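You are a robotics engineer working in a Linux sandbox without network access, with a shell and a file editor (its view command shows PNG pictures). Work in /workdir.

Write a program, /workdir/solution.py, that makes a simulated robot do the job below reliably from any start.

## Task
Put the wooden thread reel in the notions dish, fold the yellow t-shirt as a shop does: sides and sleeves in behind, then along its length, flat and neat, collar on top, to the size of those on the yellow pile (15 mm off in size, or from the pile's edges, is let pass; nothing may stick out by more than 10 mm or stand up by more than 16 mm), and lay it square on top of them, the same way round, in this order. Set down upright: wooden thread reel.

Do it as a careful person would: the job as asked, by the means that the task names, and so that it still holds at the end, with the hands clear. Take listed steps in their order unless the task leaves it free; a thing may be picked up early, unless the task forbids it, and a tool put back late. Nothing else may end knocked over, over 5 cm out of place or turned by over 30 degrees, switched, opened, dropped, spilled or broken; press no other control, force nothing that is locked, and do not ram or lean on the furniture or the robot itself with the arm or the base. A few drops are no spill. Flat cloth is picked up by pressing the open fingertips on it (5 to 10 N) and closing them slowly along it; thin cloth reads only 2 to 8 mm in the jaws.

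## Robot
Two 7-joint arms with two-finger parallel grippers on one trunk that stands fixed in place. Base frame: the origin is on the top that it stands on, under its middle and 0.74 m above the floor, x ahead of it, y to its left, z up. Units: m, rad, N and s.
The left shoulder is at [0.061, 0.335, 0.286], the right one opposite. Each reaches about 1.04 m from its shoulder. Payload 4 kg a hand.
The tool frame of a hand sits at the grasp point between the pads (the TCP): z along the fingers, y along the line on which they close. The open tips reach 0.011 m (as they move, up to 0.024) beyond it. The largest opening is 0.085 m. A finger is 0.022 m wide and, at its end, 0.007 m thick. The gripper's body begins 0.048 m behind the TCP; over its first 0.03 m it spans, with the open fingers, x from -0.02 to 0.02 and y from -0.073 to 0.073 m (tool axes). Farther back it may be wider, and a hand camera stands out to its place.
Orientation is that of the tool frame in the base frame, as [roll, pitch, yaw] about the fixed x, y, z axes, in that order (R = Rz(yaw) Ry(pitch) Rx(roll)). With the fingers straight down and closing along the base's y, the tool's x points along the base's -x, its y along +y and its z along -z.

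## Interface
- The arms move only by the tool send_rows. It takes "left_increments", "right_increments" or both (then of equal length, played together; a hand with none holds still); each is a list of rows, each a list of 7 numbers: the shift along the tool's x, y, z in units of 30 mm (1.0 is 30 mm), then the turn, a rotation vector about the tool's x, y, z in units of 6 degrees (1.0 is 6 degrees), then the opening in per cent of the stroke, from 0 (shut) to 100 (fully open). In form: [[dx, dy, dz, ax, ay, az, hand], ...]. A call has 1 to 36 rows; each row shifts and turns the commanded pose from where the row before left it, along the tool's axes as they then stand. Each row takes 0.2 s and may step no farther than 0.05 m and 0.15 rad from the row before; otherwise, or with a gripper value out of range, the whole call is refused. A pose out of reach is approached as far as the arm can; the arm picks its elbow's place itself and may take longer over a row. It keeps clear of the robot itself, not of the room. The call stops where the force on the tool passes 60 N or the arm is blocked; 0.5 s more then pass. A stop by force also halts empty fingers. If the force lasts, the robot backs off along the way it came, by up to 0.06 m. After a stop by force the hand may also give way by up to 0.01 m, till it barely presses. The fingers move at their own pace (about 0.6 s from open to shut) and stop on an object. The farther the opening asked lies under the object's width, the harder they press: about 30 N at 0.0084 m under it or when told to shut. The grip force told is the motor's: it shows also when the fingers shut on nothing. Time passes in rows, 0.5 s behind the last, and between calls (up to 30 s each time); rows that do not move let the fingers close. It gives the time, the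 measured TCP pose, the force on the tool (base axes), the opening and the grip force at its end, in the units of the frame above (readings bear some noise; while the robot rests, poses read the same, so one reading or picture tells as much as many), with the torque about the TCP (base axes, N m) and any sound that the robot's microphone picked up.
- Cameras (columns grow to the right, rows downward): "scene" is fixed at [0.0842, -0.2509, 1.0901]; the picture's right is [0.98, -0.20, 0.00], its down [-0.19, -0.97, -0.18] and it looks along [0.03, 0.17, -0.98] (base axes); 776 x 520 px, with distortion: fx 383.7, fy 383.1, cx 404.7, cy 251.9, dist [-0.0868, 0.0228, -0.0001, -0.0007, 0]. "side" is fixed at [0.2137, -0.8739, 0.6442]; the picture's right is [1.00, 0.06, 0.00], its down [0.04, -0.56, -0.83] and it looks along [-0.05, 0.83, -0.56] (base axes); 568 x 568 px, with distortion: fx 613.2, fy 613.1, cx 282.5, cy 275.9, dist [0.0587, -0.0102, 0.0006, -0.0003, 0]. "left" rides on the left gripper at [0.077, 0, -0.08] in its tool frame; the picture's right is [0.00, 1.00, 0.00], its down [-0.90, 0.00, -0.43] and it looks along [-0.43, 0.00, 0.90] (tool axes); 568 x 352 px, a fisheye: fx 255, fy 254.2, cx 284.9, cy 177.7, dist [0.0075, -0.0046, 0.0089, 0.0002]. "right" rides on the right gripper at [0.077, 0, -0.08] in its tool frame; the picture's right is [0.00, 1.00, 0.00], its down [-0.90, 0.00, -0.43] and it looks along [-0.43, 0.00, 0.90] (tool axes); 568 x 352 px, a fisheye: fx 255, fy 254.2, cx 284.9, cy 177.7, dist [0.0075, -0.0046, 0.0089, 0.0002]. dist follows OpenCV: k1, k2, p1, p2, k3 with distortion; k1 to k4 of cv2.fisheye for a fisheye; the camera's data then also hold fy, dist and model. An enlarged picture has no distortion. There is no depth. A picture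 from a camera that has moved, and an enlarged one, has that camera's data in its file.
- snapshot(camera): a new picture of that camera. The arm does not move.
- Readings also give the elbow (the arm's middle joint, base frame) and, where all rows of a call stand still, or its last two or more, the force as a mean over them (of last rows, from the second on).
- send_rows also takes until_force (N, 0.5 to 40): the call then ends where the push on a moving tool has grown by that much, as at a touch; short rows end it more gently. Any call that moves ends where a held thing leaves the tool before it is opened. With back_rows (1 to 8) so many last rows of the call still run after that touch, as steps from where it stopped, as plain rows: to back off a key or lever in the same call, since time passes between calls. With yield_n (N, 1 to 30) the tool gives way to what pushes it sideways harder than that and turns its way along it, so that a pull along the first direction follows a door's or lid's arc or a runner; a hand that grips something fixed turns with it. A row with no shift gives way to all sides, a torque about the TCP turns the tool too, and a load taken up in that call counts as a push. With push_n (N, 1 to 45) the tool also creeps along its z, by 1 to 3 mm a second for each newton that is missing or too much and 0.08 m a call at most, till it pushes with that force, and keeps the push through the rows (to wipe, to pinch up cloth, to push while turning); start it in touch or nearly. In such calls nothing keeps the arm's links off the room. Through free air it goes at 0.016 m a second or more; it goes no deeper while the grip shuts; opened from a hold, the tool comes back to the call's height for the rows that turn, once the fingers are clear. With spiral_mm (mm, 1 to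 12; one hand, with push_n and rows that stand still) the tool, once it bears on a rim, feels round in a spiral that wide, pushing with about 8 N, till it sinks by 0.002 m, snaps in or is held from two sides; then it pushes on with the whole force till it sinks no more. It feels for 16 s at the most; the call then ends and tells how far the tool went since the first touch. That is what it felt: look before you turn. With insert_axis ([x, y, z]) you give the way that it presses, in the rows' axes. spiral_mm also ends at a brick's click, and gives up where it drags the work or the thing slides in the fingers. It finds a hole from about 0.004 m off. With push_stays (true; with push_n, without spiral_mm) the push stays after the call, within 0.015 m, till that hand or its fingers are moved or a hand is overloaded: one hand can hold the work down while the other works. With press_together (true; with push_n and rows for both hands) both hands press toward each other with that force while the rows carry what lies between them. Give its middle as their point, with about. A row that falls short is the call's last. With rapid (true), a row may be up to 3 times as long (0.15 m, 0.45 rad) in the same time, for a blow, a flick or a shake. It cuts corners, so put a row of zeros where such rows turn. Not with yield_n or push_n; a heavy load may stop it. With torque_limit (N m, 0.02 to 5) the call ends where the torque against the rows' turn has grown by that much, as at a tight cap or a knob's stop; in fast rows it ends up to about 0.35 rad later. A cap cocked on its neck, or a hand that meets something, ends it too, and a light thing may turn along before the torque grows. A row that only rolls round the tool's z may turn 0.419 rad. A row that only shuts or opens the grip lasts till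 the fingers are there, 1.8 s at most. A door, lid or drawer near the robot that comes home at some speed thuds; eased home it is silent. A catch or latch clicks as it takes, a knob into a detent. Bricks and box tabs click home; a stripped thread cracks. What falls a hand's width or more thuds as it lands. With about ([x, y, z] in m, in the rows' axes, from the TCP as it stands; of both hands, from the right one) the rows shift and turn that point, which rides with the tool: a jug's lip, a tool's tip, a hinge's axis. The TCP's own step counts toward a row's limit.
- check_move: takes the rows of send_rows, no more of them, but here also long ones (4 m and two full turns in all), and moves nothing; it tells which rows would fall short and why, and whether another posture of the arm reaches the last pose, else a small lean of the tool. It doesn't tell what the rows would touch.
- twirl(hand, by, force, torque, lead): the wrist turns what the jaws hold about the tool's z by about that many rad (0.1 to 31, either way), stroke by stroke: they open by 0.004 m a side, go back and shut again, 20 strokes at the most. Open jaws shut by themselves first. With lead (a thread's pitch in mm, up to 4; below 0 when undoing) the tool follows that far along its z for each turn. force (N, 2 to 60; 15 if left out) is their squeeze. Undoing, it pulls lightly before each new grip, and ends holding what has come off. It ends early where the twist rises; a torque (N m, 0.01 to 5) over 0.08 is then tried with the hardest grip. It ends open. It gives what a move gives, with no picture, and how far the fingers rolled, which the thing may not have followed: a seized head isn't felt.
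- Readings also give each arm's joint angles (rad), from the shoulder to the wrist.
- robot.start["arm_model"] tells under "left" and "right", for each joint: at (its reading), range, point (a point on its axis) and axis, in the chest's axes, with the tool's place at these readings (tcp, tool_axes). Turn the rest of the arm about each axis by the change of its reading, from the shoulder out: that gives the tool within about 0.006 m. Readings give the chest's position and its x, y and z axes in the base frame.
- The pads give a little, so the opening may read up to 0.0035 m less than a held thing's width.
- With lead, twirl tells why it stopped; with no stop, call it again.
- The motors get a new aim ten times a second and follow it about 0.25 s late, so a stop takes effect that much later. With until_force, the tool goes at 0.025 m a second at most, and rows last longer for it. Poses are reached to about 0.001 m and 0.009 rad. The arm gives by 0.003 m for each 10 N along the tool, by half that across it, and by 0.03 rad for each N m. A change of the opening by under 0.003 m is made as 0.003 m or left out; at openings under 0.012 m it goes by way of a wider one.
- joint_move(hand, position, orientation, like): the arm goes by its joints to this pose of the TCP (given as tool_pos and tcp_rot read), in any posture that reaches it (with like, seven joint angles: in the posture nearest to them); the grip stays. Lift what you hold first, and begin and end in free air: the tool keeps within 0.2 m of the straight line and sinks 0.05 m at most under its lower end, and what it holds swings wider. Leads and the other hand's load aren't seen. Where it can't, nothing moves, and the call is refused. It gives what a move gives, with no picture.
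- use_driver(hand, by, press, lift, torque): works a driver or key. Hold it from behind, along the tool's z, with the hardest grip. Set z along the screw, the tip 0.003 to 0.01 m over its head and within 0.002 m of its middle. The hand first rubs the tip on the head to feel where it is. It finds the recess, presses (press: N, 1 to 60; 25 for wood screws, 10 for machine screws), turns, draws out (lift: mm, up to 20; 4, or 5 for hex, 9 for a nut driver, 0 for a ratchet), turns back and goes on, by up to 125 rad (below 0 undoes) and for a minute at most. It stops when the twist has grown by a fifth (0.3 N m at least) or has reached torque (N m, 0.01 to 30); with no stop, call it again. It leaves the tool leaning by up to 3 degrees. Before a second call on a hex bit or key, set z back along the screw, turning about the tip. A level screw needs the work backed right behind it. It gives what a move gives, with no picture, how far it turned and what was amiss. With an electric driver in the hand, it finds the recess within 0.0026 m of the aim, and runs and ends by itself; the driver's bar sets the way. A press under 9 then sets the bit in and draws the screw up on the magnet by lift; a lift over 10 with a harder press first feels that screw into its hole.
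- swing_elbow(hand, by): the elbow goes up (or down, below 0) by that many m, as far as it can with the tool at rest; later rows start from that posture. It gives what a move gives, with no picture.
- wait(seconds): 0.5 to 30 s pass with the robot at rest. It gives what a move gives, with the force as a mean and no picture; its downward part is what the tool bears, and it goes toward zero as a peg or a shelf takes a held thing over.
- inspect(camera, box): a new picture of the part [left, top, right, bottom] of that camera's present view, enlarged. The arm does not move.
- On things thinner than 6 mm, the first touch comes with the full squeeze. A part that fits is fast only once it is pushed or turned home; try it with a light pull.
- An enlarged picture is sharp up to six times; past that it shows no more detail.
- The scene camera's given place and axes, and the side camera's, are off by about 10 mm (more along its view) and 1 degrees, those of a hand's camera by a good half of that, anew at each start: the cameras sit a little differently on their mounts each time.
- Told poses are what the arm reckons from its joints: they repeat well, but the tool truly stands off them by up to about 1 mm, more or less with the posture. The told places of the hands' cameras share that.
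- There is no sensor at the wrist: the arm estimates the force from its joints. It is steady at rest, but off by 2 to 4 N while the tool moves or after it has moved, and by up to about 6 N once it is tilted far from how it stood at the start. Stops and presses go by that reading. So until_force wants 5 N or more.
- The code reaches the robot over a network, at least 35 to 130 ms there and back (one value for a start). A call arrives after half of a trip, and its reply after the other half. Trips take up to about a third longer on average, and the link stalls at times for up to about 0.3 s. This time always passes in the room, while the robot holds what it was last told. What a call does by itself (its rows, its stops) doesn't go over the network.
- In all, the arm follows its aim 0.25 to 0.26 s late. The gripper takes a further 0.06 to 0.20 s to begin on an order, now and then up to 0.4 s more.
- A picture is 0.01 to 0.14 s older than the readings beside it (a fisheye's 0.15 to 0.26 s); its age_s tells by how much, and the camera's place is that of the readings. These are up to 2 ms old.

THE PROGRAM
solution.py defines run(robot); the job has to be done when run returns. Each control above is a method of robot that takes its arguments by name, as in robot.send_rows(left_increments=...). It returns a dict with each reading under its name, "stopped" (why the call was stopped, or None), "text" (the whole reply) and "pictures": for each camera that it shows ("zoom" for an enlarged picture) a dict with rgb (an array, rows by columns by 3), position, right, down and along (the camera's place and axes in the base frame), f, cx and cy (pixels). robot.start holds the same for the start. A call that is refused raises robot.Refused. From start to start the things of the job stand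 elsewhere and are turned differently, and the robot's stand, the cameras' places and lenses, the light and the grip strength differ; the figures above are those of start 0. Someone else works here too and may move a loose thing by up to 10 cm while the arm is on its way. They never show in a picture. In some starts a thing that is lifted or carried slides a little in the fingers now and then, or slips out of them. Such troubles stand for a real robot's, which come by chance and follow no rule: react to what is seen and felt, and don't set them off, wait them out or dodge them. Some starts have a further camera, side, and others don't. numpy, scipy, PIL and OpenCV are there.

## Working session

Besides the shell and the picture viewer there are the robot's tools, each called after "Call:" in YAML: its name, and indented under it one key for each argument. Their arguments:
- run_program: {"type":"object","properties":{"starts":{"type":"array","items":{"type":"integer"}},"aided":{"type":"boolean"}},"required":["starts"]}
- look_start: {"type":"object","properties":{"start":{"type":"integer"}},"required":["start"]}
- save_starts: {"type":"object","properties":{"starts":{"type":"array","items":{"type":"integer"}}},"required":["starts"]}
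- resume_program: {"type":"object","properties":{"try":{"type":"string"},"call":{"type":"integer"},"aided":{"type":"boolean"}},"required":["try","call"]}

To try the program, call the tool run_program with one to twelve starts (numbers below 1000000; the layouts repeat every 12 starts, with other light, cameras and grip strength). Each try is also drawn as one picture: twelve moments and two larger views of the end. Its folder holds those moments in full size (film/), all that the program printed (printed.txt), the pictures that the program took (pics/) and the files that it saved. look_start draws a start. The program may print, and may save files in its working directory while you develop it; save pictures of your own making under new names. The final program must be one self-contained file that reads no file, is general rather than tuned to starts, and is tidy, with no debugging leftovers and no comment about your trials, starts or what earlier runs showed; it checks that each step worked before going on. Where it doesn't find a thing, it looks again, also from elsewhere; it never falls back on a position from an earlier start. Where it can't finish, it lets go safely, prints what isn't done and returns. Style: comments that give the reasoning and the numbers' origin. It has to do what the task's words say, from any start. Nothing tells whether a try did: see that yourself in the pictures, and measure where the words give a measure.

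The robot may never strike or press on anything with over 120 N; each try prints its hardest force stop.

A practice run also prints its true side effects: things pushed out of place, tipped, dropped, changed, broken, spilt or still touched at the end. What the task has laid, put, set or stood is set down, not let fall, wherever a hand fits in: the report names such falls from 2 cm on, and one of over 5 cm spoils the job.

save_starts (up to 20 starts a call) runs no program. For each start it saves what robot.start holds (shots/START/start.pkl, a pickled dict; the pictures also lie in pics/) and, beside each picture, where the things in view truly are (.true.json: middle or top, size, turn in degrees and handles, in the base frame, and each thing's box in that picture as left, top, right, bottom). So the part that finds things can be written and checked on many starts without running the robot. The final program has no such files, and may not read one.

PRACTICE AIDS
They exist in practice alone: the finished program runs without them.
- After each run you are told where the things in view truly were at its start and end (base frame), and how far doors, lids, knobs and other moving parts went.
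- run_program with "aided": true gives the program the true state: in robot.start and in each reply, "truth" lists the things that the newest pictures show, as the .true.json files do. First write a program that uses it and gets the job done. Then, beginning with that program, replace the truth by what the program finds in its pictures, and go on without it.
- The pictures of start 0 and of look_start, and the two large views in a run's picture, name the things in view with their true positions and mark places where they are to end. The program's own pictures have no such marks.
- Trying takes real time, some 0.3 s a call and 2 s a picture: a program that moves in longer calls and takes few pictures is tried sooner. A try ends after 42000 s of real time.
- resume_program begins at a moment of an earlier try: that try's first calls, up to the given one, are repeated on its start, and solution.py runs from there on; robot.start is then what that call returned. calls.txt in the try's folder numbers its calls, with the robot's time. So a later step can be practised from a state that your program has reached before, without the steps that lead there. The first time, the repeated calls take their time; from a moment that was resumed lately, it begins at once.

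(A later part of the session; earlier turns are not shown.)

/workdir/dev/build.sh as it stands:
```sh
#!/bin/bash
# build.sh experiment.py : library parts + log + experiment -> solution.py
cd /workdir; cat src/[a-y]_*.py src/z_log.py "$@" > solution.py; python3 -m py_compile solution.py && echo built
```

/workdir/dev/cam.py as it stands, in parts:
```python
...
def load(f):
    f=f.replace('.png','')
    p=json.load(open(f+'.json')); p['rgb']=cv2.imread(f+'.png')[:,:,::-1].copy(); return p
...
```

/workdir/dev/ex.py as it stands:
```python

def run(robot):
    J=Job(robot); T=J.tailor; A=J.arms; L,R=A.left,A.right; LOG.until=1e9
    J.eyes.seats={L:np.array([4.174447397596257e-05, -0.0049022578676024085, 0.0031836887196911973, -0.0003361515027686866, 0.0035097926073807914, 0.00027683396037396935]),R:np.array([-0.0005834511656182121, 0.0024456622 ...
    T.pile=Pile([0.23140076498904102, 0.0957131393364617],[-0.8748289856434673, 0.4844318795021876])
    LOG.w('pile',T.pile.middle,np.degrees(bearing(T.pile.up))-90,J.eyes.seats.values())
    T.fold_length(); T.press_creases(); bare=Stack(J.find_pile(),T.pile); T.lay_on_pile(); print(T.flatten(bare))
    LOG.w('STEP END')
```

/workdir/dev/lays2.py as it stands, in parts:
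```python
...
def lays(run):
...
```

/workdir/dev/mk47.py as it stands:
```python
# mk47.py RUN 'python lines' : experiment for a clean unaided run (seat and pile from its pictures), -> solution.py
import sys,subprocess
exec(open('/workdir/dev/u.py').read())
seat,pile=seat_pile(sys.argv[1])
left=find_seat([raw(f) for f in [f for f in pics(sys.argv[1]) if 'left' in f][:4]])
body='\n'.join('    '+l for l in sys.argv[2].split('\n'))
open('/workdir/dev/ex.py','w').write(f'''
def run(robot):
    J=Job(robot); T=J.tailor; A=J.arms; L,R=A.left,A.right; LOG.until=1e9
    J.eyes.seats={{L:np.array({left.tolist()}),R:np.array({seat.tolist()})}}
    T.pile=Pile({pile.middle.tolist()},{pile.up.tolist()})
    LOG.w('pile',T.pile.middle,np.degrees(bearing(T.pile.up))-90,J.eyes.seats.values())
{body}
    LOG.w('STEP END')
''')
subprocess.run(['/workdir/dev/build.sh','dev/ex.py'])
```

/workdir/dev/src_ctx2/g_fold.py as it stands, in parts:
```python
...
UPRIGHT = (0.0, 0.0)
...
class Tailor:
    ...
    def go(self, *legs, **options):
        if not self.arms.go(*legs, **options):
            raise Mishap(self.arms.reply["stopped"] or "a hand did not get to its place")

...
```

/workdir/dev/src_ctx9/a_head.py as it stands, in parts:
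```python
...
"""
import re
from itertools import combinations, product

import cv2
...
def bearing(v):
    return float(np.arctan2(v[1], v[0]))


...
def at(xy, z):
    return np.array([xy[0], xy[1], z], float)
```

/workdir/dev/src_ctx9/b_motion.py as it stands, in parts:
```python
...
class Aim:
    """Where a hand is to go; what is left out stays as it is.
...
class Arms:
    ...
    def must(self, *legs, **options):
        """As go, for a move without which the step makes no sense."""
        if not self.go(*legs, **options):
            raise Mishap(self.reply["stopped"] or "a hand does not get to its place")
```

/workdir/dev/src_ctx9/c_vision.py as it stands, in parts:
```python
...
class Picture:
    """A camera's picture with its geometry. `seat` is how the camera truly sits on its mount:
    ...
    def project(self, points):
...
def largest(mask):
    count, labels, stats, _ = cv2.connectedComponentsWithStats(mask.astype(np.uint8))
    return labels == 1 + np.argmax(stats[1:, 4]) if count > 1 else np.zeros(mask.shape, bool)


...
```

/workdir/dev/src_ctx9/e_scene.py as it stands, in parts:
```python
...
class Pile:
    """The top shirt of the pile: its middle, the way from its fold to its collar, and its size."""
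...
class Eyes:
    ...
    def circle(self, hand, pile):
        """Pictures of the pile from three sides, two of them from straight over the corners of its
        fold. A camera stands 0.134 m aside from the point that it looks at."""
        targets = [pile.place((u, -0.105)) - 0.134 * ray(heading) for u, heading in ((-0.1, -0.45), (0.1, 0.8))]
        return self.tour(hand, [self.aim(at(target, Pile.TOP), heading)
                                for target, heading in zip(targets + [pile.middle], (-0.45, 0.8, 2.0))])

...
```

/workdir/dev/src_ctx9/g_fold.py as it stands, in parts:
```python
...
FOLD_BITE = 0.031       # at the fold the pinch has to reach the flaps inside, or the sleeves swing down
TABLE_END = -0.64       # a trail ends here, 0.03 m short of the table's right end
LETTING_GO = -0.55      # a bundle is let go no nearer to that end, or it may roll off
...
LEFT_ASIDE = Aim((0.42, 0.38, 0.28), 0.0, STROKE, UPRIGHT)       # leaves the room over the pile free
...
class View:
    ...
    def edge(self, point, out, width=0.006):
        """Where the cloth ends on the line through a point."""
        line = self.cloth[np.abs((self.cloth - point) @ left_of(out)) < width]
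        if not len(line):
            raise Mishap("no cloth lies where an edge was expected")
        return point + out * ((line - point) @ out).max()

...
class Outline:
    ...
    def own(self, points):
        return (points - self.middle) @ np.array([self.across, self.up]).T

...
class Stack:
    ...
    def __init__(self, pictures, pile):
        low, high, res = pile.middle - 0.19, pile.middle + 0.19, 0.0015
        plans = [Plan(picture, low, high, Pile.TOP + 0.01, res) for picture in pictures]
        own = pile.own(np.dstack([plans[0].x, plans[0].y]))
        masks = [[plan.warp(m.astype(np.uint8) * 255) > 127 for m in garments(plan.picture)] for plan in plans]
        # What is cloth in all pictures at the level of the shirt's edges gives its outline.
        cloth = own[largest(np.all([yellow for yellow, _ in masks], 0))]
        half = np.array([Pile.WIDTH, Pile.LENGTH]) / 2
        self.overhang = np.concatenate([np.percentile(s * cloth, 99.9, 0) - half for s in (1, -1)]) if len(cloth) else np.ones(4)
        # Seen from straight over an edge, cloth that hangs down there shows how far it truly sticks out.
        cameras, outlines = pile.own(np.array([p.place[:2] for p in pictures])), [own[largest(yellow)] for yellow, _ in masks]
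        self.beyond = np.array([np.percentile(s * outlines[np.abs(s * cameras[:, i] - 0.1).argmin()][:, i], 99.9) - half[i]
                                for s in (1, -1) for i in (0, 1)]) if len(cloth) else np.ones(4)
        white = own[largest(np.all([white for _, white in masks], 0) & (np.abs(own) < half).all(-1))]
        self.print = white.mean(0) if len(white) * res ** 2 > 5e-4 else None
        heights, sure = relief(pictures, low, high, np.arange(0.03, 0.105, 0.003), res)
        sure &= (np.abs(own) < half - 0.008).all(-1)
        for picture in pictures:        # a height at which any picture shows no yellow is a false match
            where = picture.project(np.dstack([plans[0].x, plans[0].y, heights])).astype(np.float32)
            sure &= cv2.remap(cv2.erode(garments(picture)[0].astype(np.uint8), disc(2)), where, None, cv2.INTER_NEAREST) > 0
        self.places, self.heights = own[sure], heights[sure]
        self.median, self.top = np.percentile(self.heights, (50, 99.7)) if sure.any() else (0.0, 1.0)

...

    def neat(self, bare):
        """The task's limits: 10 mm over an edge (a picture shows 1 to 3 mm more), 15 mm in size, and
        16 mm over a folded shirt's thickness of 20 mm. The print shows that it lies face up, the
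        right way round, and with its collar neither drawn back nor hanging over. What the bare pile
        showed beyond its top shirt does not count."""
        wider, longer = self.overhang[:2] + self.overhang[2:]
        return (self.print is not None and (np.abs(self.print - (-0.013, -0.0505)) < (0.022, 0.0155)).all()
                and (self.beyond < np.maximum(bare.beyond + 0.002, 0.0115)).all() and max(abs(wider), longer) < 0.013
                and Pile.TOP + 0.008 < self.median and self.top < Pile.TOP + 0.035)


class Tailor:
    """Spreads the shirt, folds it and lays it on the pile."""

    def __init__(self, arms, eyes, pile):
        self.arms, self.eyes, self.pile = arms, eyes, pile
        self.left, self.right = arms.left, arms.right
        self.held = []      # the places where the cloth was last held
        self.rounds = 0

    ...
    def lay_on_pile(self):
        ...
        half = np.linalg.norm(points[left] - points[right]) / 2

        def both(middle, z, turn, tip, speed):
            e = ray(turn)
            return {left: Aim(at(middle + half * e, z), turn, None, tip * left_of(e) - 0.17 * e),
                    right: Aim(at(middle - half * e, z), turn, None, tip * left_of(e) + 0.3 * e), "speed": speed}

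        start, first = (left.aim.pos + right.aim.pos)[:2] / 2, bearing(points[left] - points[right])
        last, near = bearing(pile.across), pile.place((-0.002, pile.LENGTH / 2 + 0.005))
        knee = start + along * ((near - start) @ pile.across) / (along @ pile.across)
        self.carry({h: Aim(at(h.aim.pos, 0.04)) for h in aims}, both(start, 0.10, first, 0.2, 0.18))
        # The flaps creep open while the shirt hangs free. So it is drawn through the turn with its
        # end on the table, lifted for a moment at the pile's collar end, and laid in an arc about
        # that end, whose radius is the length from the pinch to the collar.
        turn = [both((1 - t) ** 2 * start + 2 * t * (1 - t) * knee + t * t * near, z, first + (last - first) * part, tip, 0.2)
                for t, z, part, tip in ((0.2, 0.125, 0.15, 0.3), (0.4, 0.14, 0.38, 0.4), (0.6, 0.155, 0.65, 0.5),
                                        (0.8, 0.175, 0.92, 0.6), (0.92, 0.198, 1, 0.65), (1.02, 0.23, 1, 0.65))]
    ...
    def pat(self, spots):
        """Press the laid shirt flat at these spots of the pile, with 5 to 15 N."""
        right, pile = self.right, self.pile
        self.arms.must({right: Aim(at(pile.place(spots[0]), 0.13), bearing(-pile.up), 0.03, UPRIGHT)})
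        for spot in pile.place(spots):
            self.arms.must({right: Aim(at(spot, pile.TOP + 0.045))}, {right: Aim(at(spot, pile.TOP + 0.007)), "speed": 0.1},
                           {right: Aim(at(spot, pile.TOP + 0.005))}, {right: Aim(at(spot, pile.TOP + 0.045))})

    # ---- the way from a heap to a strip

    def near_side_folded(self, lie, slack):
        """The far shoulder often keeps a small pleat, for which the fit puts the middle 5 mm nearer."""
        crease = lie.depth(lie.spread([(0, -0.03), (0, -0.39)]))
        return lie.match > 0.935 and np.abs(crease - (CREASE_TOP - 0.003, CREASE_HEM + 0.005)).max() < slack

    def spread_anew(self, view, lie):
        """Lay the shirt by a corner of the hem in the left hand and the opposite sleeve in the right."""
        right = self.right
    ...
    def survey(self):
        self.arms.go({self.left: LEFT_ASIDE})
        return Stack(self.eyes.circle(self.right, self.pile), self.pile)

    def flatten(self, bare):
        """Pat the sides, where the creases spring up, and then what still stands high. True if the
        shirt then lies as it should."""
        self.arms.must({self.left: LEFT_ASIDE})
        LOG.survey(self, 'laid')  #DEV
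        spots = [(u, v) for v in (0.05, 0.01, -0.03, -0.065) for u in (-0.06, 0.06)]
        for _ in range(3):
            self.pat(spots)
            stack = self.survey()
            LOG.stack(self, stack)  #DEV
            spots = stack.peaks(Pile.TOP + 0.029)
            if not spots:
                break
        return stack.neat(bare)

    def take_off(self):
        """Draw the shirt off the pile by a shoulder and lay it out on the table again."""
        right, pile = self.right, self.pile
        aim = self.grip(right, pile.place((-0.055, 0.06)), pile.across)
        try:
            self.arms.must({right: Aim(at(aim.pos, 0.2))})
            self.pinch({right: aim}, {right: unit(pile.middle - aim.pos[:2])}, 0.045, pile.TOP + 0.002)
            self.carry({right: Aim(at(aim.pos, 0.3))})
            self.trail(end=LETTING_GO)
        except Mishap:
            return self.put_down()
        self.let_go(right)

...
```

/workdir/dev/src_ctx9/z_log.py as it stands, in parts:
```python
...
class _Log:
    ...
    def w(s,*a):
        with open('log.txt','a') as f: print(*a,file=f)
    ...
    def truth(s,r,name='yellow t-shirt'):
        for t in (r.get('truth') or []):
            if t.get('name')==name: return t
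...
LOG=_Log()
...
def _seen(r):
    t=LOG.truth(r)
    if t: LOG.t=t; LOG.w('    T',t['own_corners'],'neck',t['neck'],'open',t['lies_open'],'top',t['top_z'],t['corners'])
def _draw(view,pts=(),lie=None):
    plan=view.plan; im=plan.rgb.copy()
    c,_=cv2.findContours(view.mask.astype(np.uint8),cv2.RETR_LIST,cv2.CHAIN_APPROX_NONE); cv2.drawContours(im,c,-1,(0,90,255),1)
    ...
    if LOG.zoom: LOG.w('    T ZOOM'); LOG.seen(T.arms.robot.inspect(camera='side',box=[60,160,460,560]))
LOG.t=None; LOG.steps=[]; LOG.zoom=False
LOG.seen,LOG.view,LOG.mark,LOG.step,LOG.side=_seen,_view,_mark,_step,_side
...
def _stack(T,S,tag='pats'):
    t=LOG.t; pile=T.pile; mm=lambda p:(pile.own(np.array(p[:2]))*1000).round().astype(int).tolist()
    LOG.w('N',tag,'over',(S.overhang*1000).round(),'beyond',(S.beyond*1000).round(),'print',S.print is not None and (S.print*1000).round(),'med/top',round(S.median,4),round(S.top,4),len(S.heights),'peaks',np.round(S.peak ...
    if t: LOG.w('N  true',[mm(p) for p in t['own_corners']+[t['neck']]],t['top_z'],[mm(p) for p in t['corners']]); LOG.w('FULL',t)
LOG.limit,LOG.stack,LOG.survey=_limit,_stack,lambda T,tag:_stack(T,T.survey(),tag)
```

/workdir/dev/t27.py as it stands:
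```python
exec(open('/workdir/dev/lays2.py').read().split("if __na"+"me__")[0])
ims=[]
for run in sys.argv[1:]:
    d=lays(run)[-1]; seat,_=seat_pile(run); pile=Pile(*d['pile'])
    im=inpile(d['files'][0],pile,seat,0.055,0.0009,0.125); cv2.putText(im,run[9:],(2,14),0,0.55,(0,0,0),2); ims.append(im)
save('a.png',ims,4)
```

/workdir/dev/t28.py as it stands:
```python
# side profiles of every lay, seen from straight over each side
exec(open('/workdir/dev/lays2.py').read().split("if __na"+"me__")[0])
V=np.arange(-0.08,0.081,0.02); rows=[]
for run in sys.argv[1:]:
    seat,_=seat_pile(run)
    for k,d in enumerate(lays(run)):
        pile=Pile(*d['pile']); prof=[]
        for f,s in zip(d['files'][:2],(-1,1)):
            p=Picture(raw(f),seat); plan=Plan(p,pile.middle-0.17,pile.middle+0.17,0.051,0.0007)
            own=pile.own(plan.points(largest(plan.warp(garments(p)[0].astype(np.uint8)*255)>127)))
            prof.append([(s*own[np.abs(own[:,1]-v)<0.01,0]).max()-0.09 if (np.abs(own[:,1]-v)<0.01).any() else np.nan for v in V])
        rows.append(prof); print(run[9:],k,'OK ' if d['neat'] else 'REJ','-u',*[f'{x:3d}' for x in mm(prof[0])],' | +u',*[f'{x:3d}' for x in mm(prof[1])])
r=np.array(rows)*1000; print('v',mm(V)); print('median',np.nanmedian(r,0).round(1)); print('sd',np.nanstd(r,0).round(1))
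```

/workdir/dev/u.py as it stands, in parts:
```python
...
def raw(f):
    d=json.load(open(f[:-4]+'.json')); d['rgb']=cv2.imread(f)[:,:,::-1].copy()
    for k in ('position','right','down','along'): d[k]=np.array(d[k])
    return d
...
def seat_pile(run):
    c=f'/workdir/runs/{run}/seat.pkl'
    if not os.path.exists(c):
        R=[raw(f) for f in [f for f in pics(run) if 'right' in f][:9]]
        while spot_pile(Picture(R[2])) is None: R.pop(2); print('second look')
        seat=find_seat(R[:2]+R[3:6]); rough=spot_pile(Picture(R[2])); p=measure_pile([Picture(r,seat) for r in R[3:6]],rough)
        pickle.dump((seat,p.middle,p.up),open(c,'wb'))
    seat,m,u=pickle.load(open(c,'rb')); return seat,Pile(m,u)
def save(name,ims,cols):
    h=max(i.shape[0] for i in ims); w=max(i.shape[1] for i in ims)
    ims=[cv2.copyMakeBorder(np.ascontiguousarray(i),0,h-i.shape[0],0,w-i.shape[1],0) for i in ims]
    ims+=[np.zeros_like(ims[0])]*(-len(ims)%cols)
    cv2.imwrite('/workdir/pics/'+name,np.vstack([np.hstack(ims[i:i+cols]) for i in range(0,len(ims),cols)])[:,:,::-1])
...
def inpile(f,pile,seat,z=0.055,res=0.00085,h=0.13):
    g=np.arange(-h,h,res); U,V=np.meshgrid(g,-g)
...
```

```bash
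cd /workdir
python3 - <<'E'
exec(open('/workdir/dev/lays2.py').read().split("if __na"+"me__")[0])
ims=[]
for run,k in (('049_start81',0),('049_start83',1),('049_start74',0)):
    d=lays(run)[k]; seat,_=seat_pile(run); pile=Pile(*d['pile'])
    for f in d['files']:
        im=inpile(f,pile,seat,0.05,0.00075,0.125); cv2.putText(im,run[9:],(2,14),0,0.55,(0,0,0),2); ims.append(im)
save('a.png',ims,3)
E
sed -n 222,248p runs/049_start81/calls.txt | tr '\n' ';'; echo; sed -n 175,197p runs/049_start74/calls.txt | tr '\n' ';'
```

```text
222 458.3 s send_rows;223 461.2 s send_rows;224 462.4 s wait;225 462.4 s snapshot;226 462.5 s check_move;227 466.9 s send_rows;228 468.6 s send_rows;229 470.0 s send_rows;230 471.3 s send_rows;231 472.7 s send_rows;232 477.6 s send_rows;233 481.3 s send_rows;234 481.4 s check_move;235 484.8 s send_rows;236 487.3 s send_rows;237 492.2 s send_rows;238 493.3 s wait;239 493.4 s snapshot;240 493.9 s check_move;241 496.9 s send_rows;242 498.6 s send_rows;243 502.4 s send_rows;244 506.5 s send_rows;245 508.5 s send_rows;246 510.8 s send_rows;247 512.0 s wait;248 512.0 s snapshot;
175 353.0 s send_rows;176 355.0 s send_rows;177 357.1 s send_rows;178 359.1 s send_rows;179 361.8 s send_rows;180 363.8 s send_rows;181 365.8 s send_rows;182 367.7 s send_rows;183 368.5 s send_rows;184 371.1 s send_rows;185 372.2 s wait;186 372.3 s snapshot;187 374.9 s send_rows;188 376.1 s wait;189 376.1 s snapshot;190 378.5 s send_rows;191 379.7 s wait;192 379.7 s snapshot;193 385.4 s send_rows;194 387.1 s send_rows;195 388.2 s wait;196 388.3 s snapshot;197 389.9 s send_rows;
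```

View /workdir/pics/a.png

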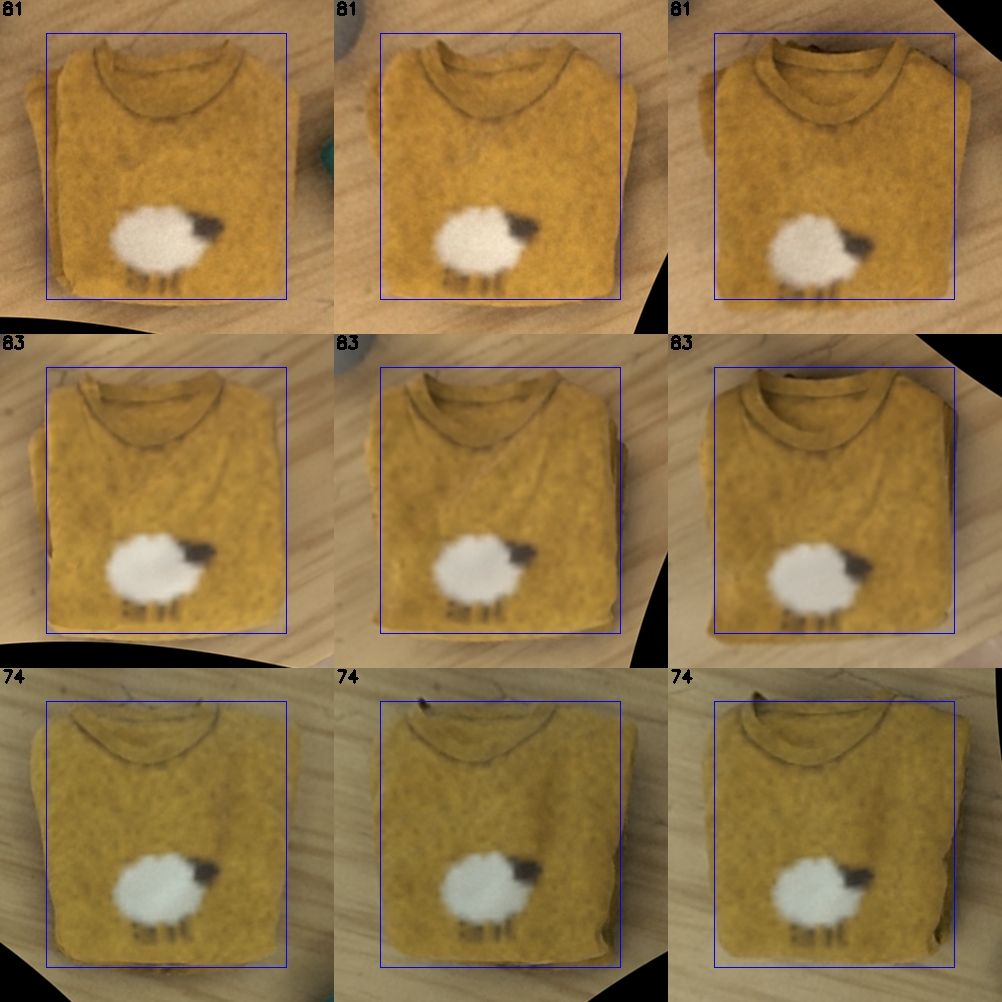

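```bash
cd /workdir; python3 - <<'E'
p='src/g_fold.py'; s=open(p).read()
old=s[s.index("        cameras, outlines = pile.own("):s.index("        white = own[largest(np.all([white for")]
new='''        cameras, outlines = pile.own(np.array([p.place[:2] for p in pictures])), [own[largest(yellow)] for yellow, _ in masks]
        over = {(s, i): outlines[np.abs(s * cameras[:, i] - 0.1).argmin()] for s in (1, -1) for i in (0, 1)}
        self.beyond = np.array([np.percentile(s * o[:, i], 99.9) - half[i] for (s, i), o in over.items()]) if len(cloth) else np.ones(4)
        self.sides = {(s, v): (s * over[s, 0][np.abs(over[s, 0][:, 1] - v) < 0.01, 0]).max(initial=0) - half[0]
                      for s in (-1, 1) for v in np.linspace(-0.08, 0.08, 9)}
'''
s=s.replace(old,new)
s=s.replace('''    def neat(self, bare):
''','''    def bulges(self, bare):
        """The places along the two sides where the shirt stands out by 6 mm or more."""
        return [spot for spot, out in self.sides.items() if out > max(bare.sides[spot] + 0.002, 0.006)]

    def neat(self, bare):
''')
s=s.replace('''    # ---- the way from a heap to a strip
''','''    def tuck(self, spots, depth=0.002, low=-0.006):
        """Push the shirt's sides in at these spots with the back of a finger, up to the pile's edge."""
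        right, pile = self.right, self.pile

        def beside(side, v, out, z, speed=1.0):     # a finger is 7 mm thick
            place = pile.place((side * (pile.WIDTH / 2 + 0.007 + out), v))
            return {right: Aim(at(place, pile.TOP + z), bearing(-pile.up), 0.0, UPRIGHT), "speed": speed}

        self.arms.must(beside(*spots[0], 0.025, 0.09))
        for spot in spots:
            self.arms.go(beside(*spot, 0.025, 0.05), beside(*spot, 0.025, low), beside(*spot, -depth, low, 0.04),
                         beside(*spot, -depth, low), beside(*spot, 0.025, low), beside(*spot, 0.025, 0.05), checked=True)

    # ---- the way from a heap to a strip
''')
open(p,'w').write(s)
p='src/z_log.py'; s=open(p).read()
s=s.replace("    if t: LOG.w('N  true'","    LOG.w('N  sides',*[f'{o*1000:3.0f}'+(' |' if v>0.07 else '') for (_,v),o in S.sides.items()])\n    if t: LOG.w('N  true'")
open(p,'w').write(s)
E
sed -n 170,215p runs/049_start81/calls.txt | tr '\n' ';'
```

```text
170 347.2 s send_rows;171 348.3 s wait;172 348.4 s snapshot;173 353.2 s send_rows;174 356.4 s send_rows;175 359.4 s joint_move;176 360.6 s wait;177 360.6 s snapshot;178 363.3 s send_rows;179 363.4 s check_move;180 365.5 s send_rows;181 367.3 s send_rows;182 368.6 s send_rows;183 370.1 s send_rows;184 375.6 s send_rows;185 377.9 s send_rows;186 381.3 s send_rows;187 385.0 s send_rows;188 387.1 s send_rows;189 389.0 s send_rows;190 391.0 s send_rows;191 392.9 s send_rows;192 394.9 s send_rows;193 396.9 s send_rows;194 398.8 s send_rows;195 400.8 s send_rows;196 401.5 s send_rows;197 403.3 s send_rows;198 404.4 s wait;199 404.5 s snapshot;200 406.8 s send_rows;201 408.0 s wait;202 408.0 s snapshot;203 410.4 s send_rows;204 411.5 s wait;205 411.6 s snapshot;206 413.4 s send_rows;207 413.5 s check_move;208 416.2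 s send_rows;209 418.5 s send_rows;210 420.2 s send_rows;211 427.2 s send_rows;212 432.0 s send_rows;213 434.7 s send_rows;214 437.2 s send_rows;215 440.4 s joint_move;
```

```bash
cd /workdir; python3 dev/mk47.py 049_start81 'import collections,types
bare=types.SimpleNamespace(sides=collections.defaultdict(lambda:0.004))
def sv(tag):
    S=T.survey(); LOG.stack(T,S,tag); return S
sv("laid")
T.pat([(u, v) for v in (0.05, 0.01, -0.03, -0.065) for u in (-0.06, 0.06)]); S=sv("pats")
LOG.w("N bulges",S.bulges(bare)); T.tuck(S.bulges(bare)); S=sv("tuck")
if S.bulges(bare): LOG.w("N bulges",S.bulges(bare)); T.tuck(S.bulges(bare),0.006); S=sv("tuck2")
T.pat([(u, v) for v in (0.05, 0.01) for u in (-0.06, 0.06)]); S=sv("pats2")'
```

```text
built
```

Call:
resume_program:
  try: "049_start81"
  call: 186
  aided: true

```text
start 81: the program ran to its end; ended at 508 s after 84 calls; force stops 0; side effects: none; picture: runs/050_start81/film.png
truly, at the start (base frame, m): wooden thread reel middle [0.174, 0.385, 0.025], turned 64.0 degrees; notions dish top [0.284, 0.309, 0.004], turned 98.0 degrees; yellow t-shirt middle [0.271, -0.165, 0.029], its own corners (two of the hem, then the upper outer ends) [[0.334, -0.159, 0.002], [0.297, -0.215, 0.002], [0.254, -0.25, 0.004], [0.255, -0.133, 0.001]], the middle of its top edge [0.246, -0.222, 0.027], 21% lying open; folded yellow t-shirt middle [0.214, 0.108, 0.03], turned 67.0 degrees; folded yellow t-shirt middle [0.227, 0.113, 0.01], turned 64.0 degrees; notions dish middle [0.284, 0.309, 0.014], turned 98.0 degrees
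truly, at the end (base frame, m): wooden thread reel middle [0.279, 0.312, 0.029], turned 39.0 degrees; notions dish top [0.284, 0.309, 0.004], turned 98.0 degrees; yellow t-shirt middle [0.234, 0.109, 0.051], its own corners (two of the hem, then the upper outer ends) [[0.119, 0.082, 0.042], [0.166, 0.179, 0.049], [0.2, 0.113, 0.046], [0.231, 0.168, 0.059]], the middle of its top edge [0.145, 0.15, 0.047], 30% lying open; folded yellow t-shirt middle [0.221, 0.112, 0.03], turned 65.0 degrees; folded yellow t-shirt middle [0.227, 0.113, 0.01], turned 64.0 degrees; notions dish middle [0.284, 0.309, 0.014], turned 98.0 degrees; red beads drawer middle [0.195, 0.6, 0.17], slid to 0.0 (shut 0.0, open 0.129); red buttons drawer middle [0.195, 0.6, 0.078], slid to 0.0 (shut 0.0, open 0.129)
truly, parts that move: red beads drawer slides from 0 (shut) to 129 (open) mm: 0 at the start, 0 to 0 on the way, 0 at the end; red buttons drawer slides from 0 (shut) to 129 (open) mm: 0 at the start, 0 to 0 on the way, 0 at the end; pink buttons drawer slides from 0 (shut) to 129 (open) mm: 0 at the start, 0 to 0 on the way, 0 at the end; dress form torso turns from 0 (shut) to 360 (open) degrees: -0 at the start, -0 to -0 on the way, -0 at the end; red thread drawer slides from 0 (shut) to 129 (open) mm: 0 at the start, 0 to 0 on the way, 0 at the end; pink beads drawer slides from 0 (shut) to 129 (open) mm: 0 at the start, 0 to 0 on the way, 0 at the end
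```

```bash
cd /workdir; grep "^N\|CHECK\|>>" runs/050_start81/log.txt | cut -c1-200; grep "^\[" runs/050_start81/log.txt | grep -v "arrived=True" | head
```

```text
N laid over [ 5. -9.  7.  2.] beyond [ 8. -5. 12.  2.] print [-19. -56.] med/top 0.0646 0.0806 8202 peaks [[0.055, -0.05], [-0.06, -0.078], [0.029, -0.074], [0.024, -0.034]]
N  sides  -5  -3   0   2   5  10  14  13   0 |  -5  -4   0   4   6   9  10  10 -13 |
N  true [[-73, 78], [36, 77], [-8, 16], [54, 14], [0, 85]] 0.081 [[-103, 67], [-73, -91], [82, -87], [99, 62]]
N pats over [  4. -11.   8.   2.] beyond [ 9. -5. 13.  2.] print [-15. -59.] med/top 0.062 0.0696 8784 peaks [[0.053, -0.061], [-0.06, -0.078], [0.023, 0.001]]
N  sides  -4  -1   1   3   7  10  14  15   0 |  -4  -3  -1   2   5  10  12  10 -12 |
N  true [[-73, 78], [36, 77], [-9, 17], [54, 14], [0, 85]] 0.07 [[-103, 66], [-74, -97], [82, -93], [100, 63]]
N bulges [(-1, np.float64(0.0)), (-1, np.float64(0.020000000000000004)), (-1, np.float64(0.039999999999999994)), (-1, np.float64(0.06000000000000001)), (1, np.float64(0.020000000000000004)), (1, np.fl
N tuck over [  3. -13.   8.   5.] beyond [ 3. -8. 10.  5.] print [-16. -62.] med/top 0.0627 0.07 8882 peaks [[-0.06, -0.078], [0.057, -0.054], [0.028, 0.002]]
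N  sides  -3  -1   1   3   4   5   9  13   3 |  -4  -3   1   2   3   4   5   4 -15 |
N  true [[-75, 75], [33, 76], [-10, 16], [52, 12], [-2, 82]] 0.07 [[-102, 61], [-74, -100], [83, -94], [93, 61]]
N bulges [(-1, np.float64(0.039999999999999994)), (-1, np.float64(0.06000000000000001))]
N tuck2 over [ 13. -15.  -3.   8.] beyond [14. -9. -1.  8.] print [-11. -64.] med/top 0.0627 0.0702 8614 peaks [[-0.059, -0.078], [0.06, -0.058], [0.03, -0.011]]
N  sides  -7  -6  -5  -3  -3  -3  -2   1  -7 |  -1   2   4   7  10  13  16  14 -12 |
N  true [[-63, 76], [46, 70], [-2, 13], [61, 7], [11, 79]] 0.07 [[-91, 61], [-71, -100], [86, -102], [105, 54]]
N pats2 over [ 14. -16.   0.   8.] beyond [15. -9.  5.  8.] print [-11. -64.] med/top 0.0622 0.0706 8736 peaks [[0.06, -0.057], [-0.058, -0.078], [0.028, -0.008]]
N  sides  -8  -6  -5  -4  -3   1   5   6 -11 |   0   1   4   7  12  14  17  16 -11 |
N  true [[-63, 76], [45, 71], [-2, 14], [61, 7], [10, 79]] 0.071 [[-94, 63], [-71, -100], [86, -102], [107, 54]]
```

```bash
cd /workdir; python3 - <<'E'
p='src/z_log.py'; s=open(p).read()
s=s.replace("    t=LOG.truth(r)\n    if t: LOG.t=t;","    t=LOG.truth(r)\n    for p in (r.get('truth') or []):\n        if p.get('name')=='folded yellow t-shirt' and p.get('middle',[0,0,0])[2]>0.02: LOG.p=p\n    if t: LOG.t=t;")
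s=s.replace("LOG.t=None;","LOG.t=LOG.p=None;")
s=s.replace("t['top_z'],[mm(p) for p in t['corners']]);","t['top_z'],[mm(p)+[round(p[2]*1000)] for p in t['corners']],'pile',LOG.p and (mm(LOG.p['middle']),[v for k,v in LOG.p.items() if 'turn' in k]));")
open(p,'w').write(s)
E
grep FULL runs/050_start81/log.txt | head -1 | cut -c1-900; cat runs/050_start81/calls.txt | sed -n 186,218p | tr '\n' ';'
```

```text
FULL {'name': 'yellow t-shirt', 'centre': [0.226, 0.105, 0.054], 'corners': [[0.111, 0.041, 0.041], [0.268, 0.006, 0.07], [0.326, 0.15, 0.061], [0.196, 0.225, 0.045]], 'top_z': 0.081, 'own_corners': [[0.113, 0.073, 0.042], [0.157, 0.173, 0.051], [0.196, 0.108, 0.045], [0.222, 0.164, 0.063]], 'lies_open': 0.29, 'neck': [0.136, 0.143, 0.048]}
186 381.3 s send_rows;187 382.0 s send_rows;188 385.8 s send_rows;189 386.9 s wait;190 387.1 s snapshot;191 389.4 s send_rows;192 390.6 s wait;193 390.6 s snapshot;194 393.0 s send_rows;195 394.1 s wait;196 394.2 s snapshot;197 399.6 s send_rows;198 401.1 s send_rows;199 403.1 s send_rows;200 405.0 s send_rows;201 407.1 s send_rows;202 409.1 s send_rows;203 411.2 s send_rows;204 413.1 s send_rows;205 415.1 s send_rows;206 415.8 s send_rows;207 417.6 s send_rows;208 418.7 s wait;209 418.8 s snapshot;210 421.1 s send_rows;211 422.3 s wait;212 422.3 s snapshot;213 424.7 s send_rows;214 425.8 s wait;215 425.9 s snapshot;216 431.1 s send_rows;217 431.1 s check_move;218 433.9 s send_rows;
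```

```bash
cd /workdir; python3 dev/mk47.py 049_start81 'def sv(tag):
    S=T.survey(); LOG.stack(T,S,tag); return S
T.tuck([(-1,0.03),(-1,0.06)],-0.003,-0.005); sv("-u")
T.tuck([(1,0.03),(1,0.06)],-0.003,-0.005); sv("+u")
T.tuck([(-1,0.03),(-1,0.06)],0.002,0.002); sv("-u high")
T.tuck([(1,0.03),(1,0.06)],0.002,0.002); sv("+u high")'
```

```text
built
```

Call:
resume_program:
  try: "050_start81"
  call: 215
  aided: true

```text
start 81: the program ran to its end; ended at 511 s after 60 calls; force stops 0; side effects: none; picture: runs/051_start81/film.png
truly, at the start (base frame, m): wooden thread reel middle [0.174, 0.385, 0.025], turned 64.0 degrees; notions dish top [0.284, 0.309, 0.004], turned 98.0 degrees; yellow t-shirt middle [0.271, -0.165, 0.029], its own corners (two of the hem, then the upper outer ends) [[0.334, -0.159, 0.002], [0.297, -0.215, 0.002], [0.254, -0.25, 0.004], [0.255, -0.133, 0.001]], the middle of its top edge [0.246, -0.222, 0.027], 21% lying open; folded yellow t-shirt middle [0.214, 0.108, 0.03], turned 67.0 degrees; folded yellow t-shirt middle [0.227, 0.113, 0.01], turned 64.0 degrees; notions dish middle [0.284, 0.309, 0.014], turned 98.0 degrees
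truly, at the end (base frame, m): wooden thread reel middle [0.279, 0.312, 0.029], turned 39.0 degrees; notions dish top [0.284, 0.309, 0.004], turned 98.0 degrees; yellow t-shirt middle [0.227, 0.105, 0.052], its own corners (two of the hem, then the upper outer ends) [[0.113, 0.074, 0.045], [0.157, 0.173, 0.05], [0.194, 0.108, 0.046], [0.223, 0.164, 0.06]], the middle of its top edge [0.137, 0.144, 0.048], 30% lying open; folded yellow t-shirt middle [0.214, 0.109, 0.03], turned 67.0 degrees; folded yellow t-shirt middle [0.227, 0.113, 0.01], turned 64.0 degrees; notions dish middle [0.284, 0.309, 0.014], turned 98.0 degrees; red beads drawer middle [0.195, 0.6, 0.17], slid to 0.0 (shut 0.0, open 0.129); red buttons drawer middle [0.195, 0.6, 0.078], slid to 0.0 (shut 0.0, open 0.129)
truly, parts that move: red beads drawer slides from 0 (shut) to 129 (open) mm: 0 at the start, 0 to 0 on the way, 0 at the end; red buttons drawer slides from 0 (shut) to 129 (open) mm: 0 at the start, 0 to 0 on the way, 0 at the end; red thread drawer slides from 0 (shut) to 129 (open) mm: 0 at the start, 0 to 0 on the way, 0 at the end; pink beads drawer slides from 0 (shut) to 129 (open) mm: 0 at the start, 0 to 0 on the way, 0 at the end
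```

```bash
cd /workdir; grep "^N\|CHECK\|>>" runs/051_start81/log.txt | cut -c1-200 | sed 's/peaks.*//'; grep "^\[" runs/051_start81/log.txt | grep -v "arrived=True" | head
```

```text
N -u over [  4. -10.   5.   3.] beyond [ 9. -5.  6.  3.] print [-15. -60.] med/top 0.0621 0.0696 8809 
N  sides  -4  -0   2   3   6   6   7   7   3 |  -5  -3  -1   1   6   9  11  10 -12 |
N  true [[-73, 78], [36, 77], [-9, 17], [54, 14], [0, 85]] 0.07 [[-95, 68, 51], [-74, -97, 56], [82, -93, 54], [100, 63, 45]] pile None
N +u over [  3. -10.   5.   3.] beyond [ 5. -6.  5.  3.] print [-15. -60.] med/top 0.0624 0.0697 8813 
N  sides  -3  -1   2   3   5   6   6   7   3 |  -5  -4  -0   1   3   6   7   7 -17 |
N  true [[-73, 78], [36, 77], [-9, 17], [54, 14], [1, 84]] 0.07 [[-95, 68, 51], [-74, -97, 56], [82, -93, 54], [97, 62, 47]] pile None
N -u high over [  4. -10.   3.   3.] beyond [ 6. -6.  6.  3.] print [-15. -60.] med/top 0.0626 0.0698 8379 
N  sides  -4  -1   1   3   5   5   6   8  -3 |  -4  -3  -1   1   3   6   7   8 -15 |
N  true [[-72, 78], [36, 77], [-9, 17], [54, 14], [1, 84]] 0.07 [[-98, 64, 42], [-74, -97, 56], [82, -93, 54], [97, 62, 47]] pile None
N +u high over [  3. -10.   3.   3.] beyond [ 6. -6.  6.  3.] print [-16. -60.] med/top 0.0629 0.0698 8364 
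N  sides  -4  -1   1   3   5   5   7   7  -3 |  -4  -4  -2   1   3   5   7   7 -17 |
N  true [[-72, 78], [36, 77], [-9, 17], [54, 13], [1, 84]] 0.07 [[-98, 64, 42], [-74, -97, 56], [82, -93, 54], [97, 62, 49]] pile None
```

```bash
cd /workdir
python3 - <<'E'
p='src/g_fold.py'; s=open(p).read()
a=s.index("    def bulges(self, bare):"); b=s.index("class Tailor:")
s=s[:a]+'''    def bulges(self, bare):
        """The places along the two sides where the shirt stands out by 7 mm or more. What stands
        out by over 21 mm has come unfolded, and is not mended by a push."""
        found = {spot: out for spot, out in self.sides.items() if out > max(bare.sides[spot] + 0.002, 0.007)}
        return list(found) if max(found.values(), default=0) < 0.021 else []

    def neat(self, bare):
        """The task's limits, less 1 mm for the measure's error: 10 mm over an edge, 15 mm inside it
        or in size, and 16 mm over a folded shirt's thickness of 20 mm. The print shows that it lies
        face up, the right way round, and with its collar neither drawn back nor hanging over."""
        edges = np.where(self.beyond > bare.beyond + 0.002, self.beyond, self.overhang)     # else the pile hides it
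        return (self.print is not None and (np.abs(self.print - (-0.012, -0.0505)) < (0.02, 0.0155)).all()
                and -0.014 < edges.min() and edges.max() < 0.009 and np.abs(edges[:2] + edges[2:]).max() < 0.014
                and Pile.TOP + 0.008 < self.median and self.top < Pile.TOP + 0.035)


'''+s[b:]
a=s.index("    def tuck(self"); b=s.index("    # ---- the way from a heap to a strip")
s=s[:a]+'''    def tuck(self, spots):
        """Push the shirt's sides in at these spots with the back of a finger (7 mm thick). It stops
        2 mm short of the pile, whose top shirt slides at a touch, and leans away from the robot."""
        right, pile = self.right, self.pile

        def beside(side, v, out, z, speed=1.0):
            place = pile.place((side * (pile.WIDTH / 2 + 0.007 + out), v))
            return {right: Aim(at(place, pile.TOP + z), bearing(-pile.up), 0.0, TUCK_LEAN * pile.up), "speed": speed}

        self.arms.must(beside(0, 0, 0, 0.09))
        for spot in spots:
            with suppress(Mishap):      # a spot too close to the robot's trunk is left out
                self.arms.go(beside(*spot, 0.025, 0.05), beside(*spot, 0.025, -0.007), beside(*spot, 0.002, -0.007, 0.04),
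                             beside(*spot, 0.002, -0.007), beside(*spot, 0.025, -0.007), beside(*spot, 0.025, 0.05), checked=True)

'''+s[b:]
a=s.index("    def flatten(self"); b=s.index("    def take_off(self")
s=s[:a]+'''    def flatten(self, bare):
        """Pat the sides, where the creases spring up; then pat what still stands high, and tuck in
        what stands out. True if the shirt then lies as it should."""
        self.arms.must({self.left: LEFT_ASIDE})
        LOG.survey(self, 'laid')  #DEV
        peaks, bulges = [(u, v) for v in (0.05, 0.01, -0.03, -0.065) for u in (-0.06, 0.06)], []
        for mended in range(1, 5):
            if peaks:
                self.pat(peaks)
            if bulges:
                self.tuck(bulges)
            stack = self.survey()
            LOG.stack(self, stack); LOG.w('N  bare', (bare.beyond * 1000).round(), stack.neat(bare))  #DEV
            # A pat spreads the sides again, so the last round pats only what is over the limit.
            peaks, bulges = stack.peaks(Pile.TOP + (0.029 if mended < 3 else 0.034)), stack.bulges(bare)
            if not peaks and not bulges:
                break
        return stack.neat(bare)

'''+s[b:]
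s=s.replace("TABLE_END = -0.64","TUCK_LEAN = 0.3\nTABLE_END = -0.64")
s=s.replace("pile.place((-0.002, pile.LENGTH / 2 + 0.005))","pile.place((0, pile.LENGTH / 2 + 0.005))")
open(p,'w').write(s)
p='src/a_head.py'; s=open(p).read()
s=s.replace("import re\nfrom itertools","import re\nfrom contextlib import suppress\nfrom itertools")
open(p,'w').write(s)
p='src/z_log.py'; s=open(p).read()
s=s.replace("p.get('middle',[0,0,0])[2]>0.02","(p.get('middle') or p.get('centre') or [0,0,0])[2]>0.02").replace("mm(LOG.p['middle'])","mm(LOG.p.get('middle') or LOG.p['centre'])")
open(p,'w').write(s)
E
python3 - <<'E'
import json,glob
f=sorted(glob.glob('/workdir/shots/*/pics/*scene.true.json'))[:1]
for x in f:
    d=json.load(open(x)); d=d if isinstance(d,list) else d.get('things',d)
    print([t for t in d if 'folded' in t.get('name','')][:1])
E
python3 dev/mk47.py 049_start81 'global TUCK_LEAN
A.must({R:Aim((0.24,0.1,0.14),0.0,0.0,(-0.3,0))})
res=[]
def probe(call):
    t=robot.check_move(**call)["text"]; m=re.findall(r"short by ([\d.]+) m and ([\d.]+) rad",t)
    res.append("%2d"%max([float(a)*1000 for a,b in m],default=0)); LOG.w("C",t[:200]) if m else 0; return False
A.in_reach=probe; A.must=lambda *a,**k:None
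for x,y,a in ((.192,.058,111),(.19,.102,72),(.186,.117,85),(.228,.125,73),(.218,.117,105),(.214,.108,67),(.237,.067,62)):
    T.pile=Pile((x,y),ray(np.radians(a+90)))
    for TUCK_LEAN in (0.0,0.3,0.5):
        res.clear(); T.tuck([(s,v) for s in (-1,1) for v in (0.04,0.08)]); LOG.w("N",x,y,a,TUCK_LEAN,res)'
```

```text
[{'name': 'folded yellow t-shirt', 'centre': [0.192, 0.058, 0.03], 'size': [0.18, 0.199, 0.02], 'yaw': 111.0, 'tilt': 0, 'foot_top_z': [0.02, 0.041], 'box': [381, 171, 446, 246]}]
built
```

Call:
resume_program:
  try: "050_start81"
  call: 215
  aided: true

```text
start 81: the program ran to its end; ended at 434 s after 85 calls; force stops 0; side effects: none; picture: runs/052_start81/film.png
truly, at the start (base frame, m): wooden thread reel middle [0.174, 0.385, 0.025], turned 64.0 degrees; notions dish top [0.284, 0.309, 0.004], turned 98.0 degrees; yellow t-shirt middle [0.271, -0.165, 0.029], its own corners (two of the hem, then the upper outer ends) [[0.334, -0.159, 0.002], [0.297, -0.215, 0.002], [0.254, -0.25, 0.004], [0.255, -0.133, 0.001]], the middle of its top edge [0.246, -0.222, 0.027], 21% lying open; folded yellow t-shirt middle [0.214, 0.108, 0.03], turned 67.0 degrees; folded yellow t-shirt middle [0.227, 0.113, 0.01], turned 64.0 degrees; notions dish middle [0.284, 0.309, 0.014], turned 98.0 degrees
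truly, at the end (base frame, m): wooden thread reel middle [0.279, 0.312, 0.029], turned 39.0 degrees; notions dish top [0.284, 0.309, 0.004], turned 98.0 degrees; yellow t-shirt middle [0.227, 0.105, 0.052], its own corners (two of the hem, then the upper outer ends) [[0.113, 0.073, 0.042], [0.157, 0.173, 0.05], [0.194, 0.108, 0.046], [0.222, 0.164, 0.06]], the middle of its top edge [0.136, 0.143, 0.048], 30% lying open; folded yellow t-shirt middle [0.214, 0.109, 0.03], turned 67.0 degrees; folded yellow t-shirt middle [0.227, 0.113, 0.01], turned 64.0 degrees; notions dish middle [0.284, 0.309, 0.014], turned 98.0 degrees; red thread drawer middle [0.195, 0.6, 0.262], slid to 0.0 (shut 0.0, open 0.129); red bobbins drawer middle [0.195, 0.6, 0.354], slid to 0.0 (shut 0.0, open 0.129); red beads drawer middle [0.195, 0.6, 0.17], slid to 0.0 (shut 0.0, open 0.129); red buttons drawer middle [0.195, 0.6, 0.078], slid to 0.0 (shut 0.0, open 0.129); pink thread drawer middle [0.195, 0.715, 0.262], slid to 0.0 (shut 0.0, open 0.129); pink bobbins drawer middle [0.195, 0.715, 0.354], slid to 0.0 (shut 0.0, open 0.129); pink beads drawer middle [0.195, 0.715, 0.17], slid to 0.0 (shut 0.0, open 0.129)
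truly, parts that move: red thread drawer slides from 0 (shut) to 129 (open) mm: 0 at the start, 0 to 0 on the way, 0 at the end; red bobbins drawer slides from 0 (shut) to 129 (open) mm: 0 at the start, 0 to 0 on the way, 0 at the end; red beads drawer slides from 0 (shut) to 129 (open) mm: 0 at the start, 0 to 0 on the way, 0 at the end; red buttons drawer slides from 0 (shut) to 129 (open) mm: 0 at the start, 0 to 0 on the way, 0 at the end; pink thread drawer slides from 0 (shut) to 129 (open) mm: 0 at the start, 0 to 0 on the way, 0 at the end; pink bobbins drawer slides from 0 (shut) to 129 (open) mm: 0 at the start, 0 to 0 on the way, 0 at the end; pink beads drawer slides from 0 (shut) to 129 (open) mm: 0 at the start, 0 to 0 on the way, 0 at the end
```

```bash
cd /workdir; grep "^N" runs/052_start81/log.txt | cut -c1-200; grep "^C" runs/052_start81/log.txt | head -3
```

```text
N 0.192 0.058 111 0.0 [' 0', ' 0', ' 0', ' 0']
N 0.192 0.058 111 0.3 [' 0', ' 0', ' 0', ' 0']
N 0.192 0.058 111 0.5 [' 0', ' 0', ' 0', ' 0']
N 0.19 0.102 72 0.0 [' 0', ' 0', ' 0', ' 0']
N 0.19 0.102 72 0.3 [' 0', ' 0', ' 0', ' 0']
N 0.19 0.102 72 0.5 [' 0', ' 0', ' 0', ' 0']
N 0.186 0.117 85 0.0 [' 0', ' 0', ' 0', ' 0']
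N 0.186 0.117 85 0.3 [' 0', ' 0', ' 0', ' 0']
N 0.186 0.117 85 0.5 [' 0', ' 0', ' 0', ' 0']
N 0.228 0.125 73 0.0 [' 0', ' 0', ' 0', ' 0']
N 0.228 0.125 73 0.3 [' 0', ' 0', ' 0', ' 0']
N 0.228 0.125 73 0.5 [' 0', ' 0', ' 0', ' 0']
N 0.218 0.117 105 0.0 [' 0', ' 0', ' 0', ' 0']
N 0.218 0.117 105 0.3 [' 0', ' 0', ' 0', ' 0']
N 0.218 0.117 105 0.5 [' 0', ' 0', ' 0', ' 0']
N 0.214 0.108 67 0.0 [' 0', ' 0', ' 0', ' 0']
N 0.214 0.108 67 0.3 [' 0', ' 0', ' 0', ' 0']
N 0.214 0.108 67 0.5 [' 0', ' 0', ' 0', ' 0']
N 0.237 0.067 62 0.0 [' 0', ' 0', ' 0', ' 0']
N 0.237 0.067 62 0.3 [' 0', ' 0', ' 0', ' 0']
N 0.237 0.067 62 0.5 [' 0', ' 0', ' 0', ' 0']
```

```bash
cd /workdir; ls runs/049_start75/pics | head -8; python3 - <<'E'
exec(open('/workdir/dev/lays2.py').read().split("if __na"+"me__")[0]) if False else None
exec(open('/workdir/dev/u.py').read())
d=pickle.load(open('runs/049_start75/lays2.pkl','rb'))[-1]; seat,_=seat_pile('049_start75'); pile=Pile(*d['pile'])
ims=[]
for f in (d['files'][0],d['files'][2]):
    p=Picture(raw(f),seat); im=p.rgb.copy()
    for s in (-1,1):
        for v in (0.04,0.08):
            for z in (0.034,0.09): cv2.circle(im,tuple(int(x) for x in p.project(at(pile.place((s*0.122,v)),z)[None])[0]),3,(255,0,0),-1)
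    cv2.circle(im,tuple(int(x) for x in p.project(np.zeros((1,3)))[0]),3,(0,255,0),-1)
    ims.append(im)
f=sorted(glob.glob('runs/049_start75/film/*'))[-1]; im=cv2.imread(f)[:,:,::-1]; print(im.shape)
ims.append(cv2.resize(im,None,fx=568/im.shape[1],fy=568/im.shape[1]))
save('a.png',ims,2)
E
```

```text
000_left.json
000_left.png
000_right.json
000_right.png
000_scene.json
000_scene.png
000_side.json
000_side.png
(400, 640, 3)
```

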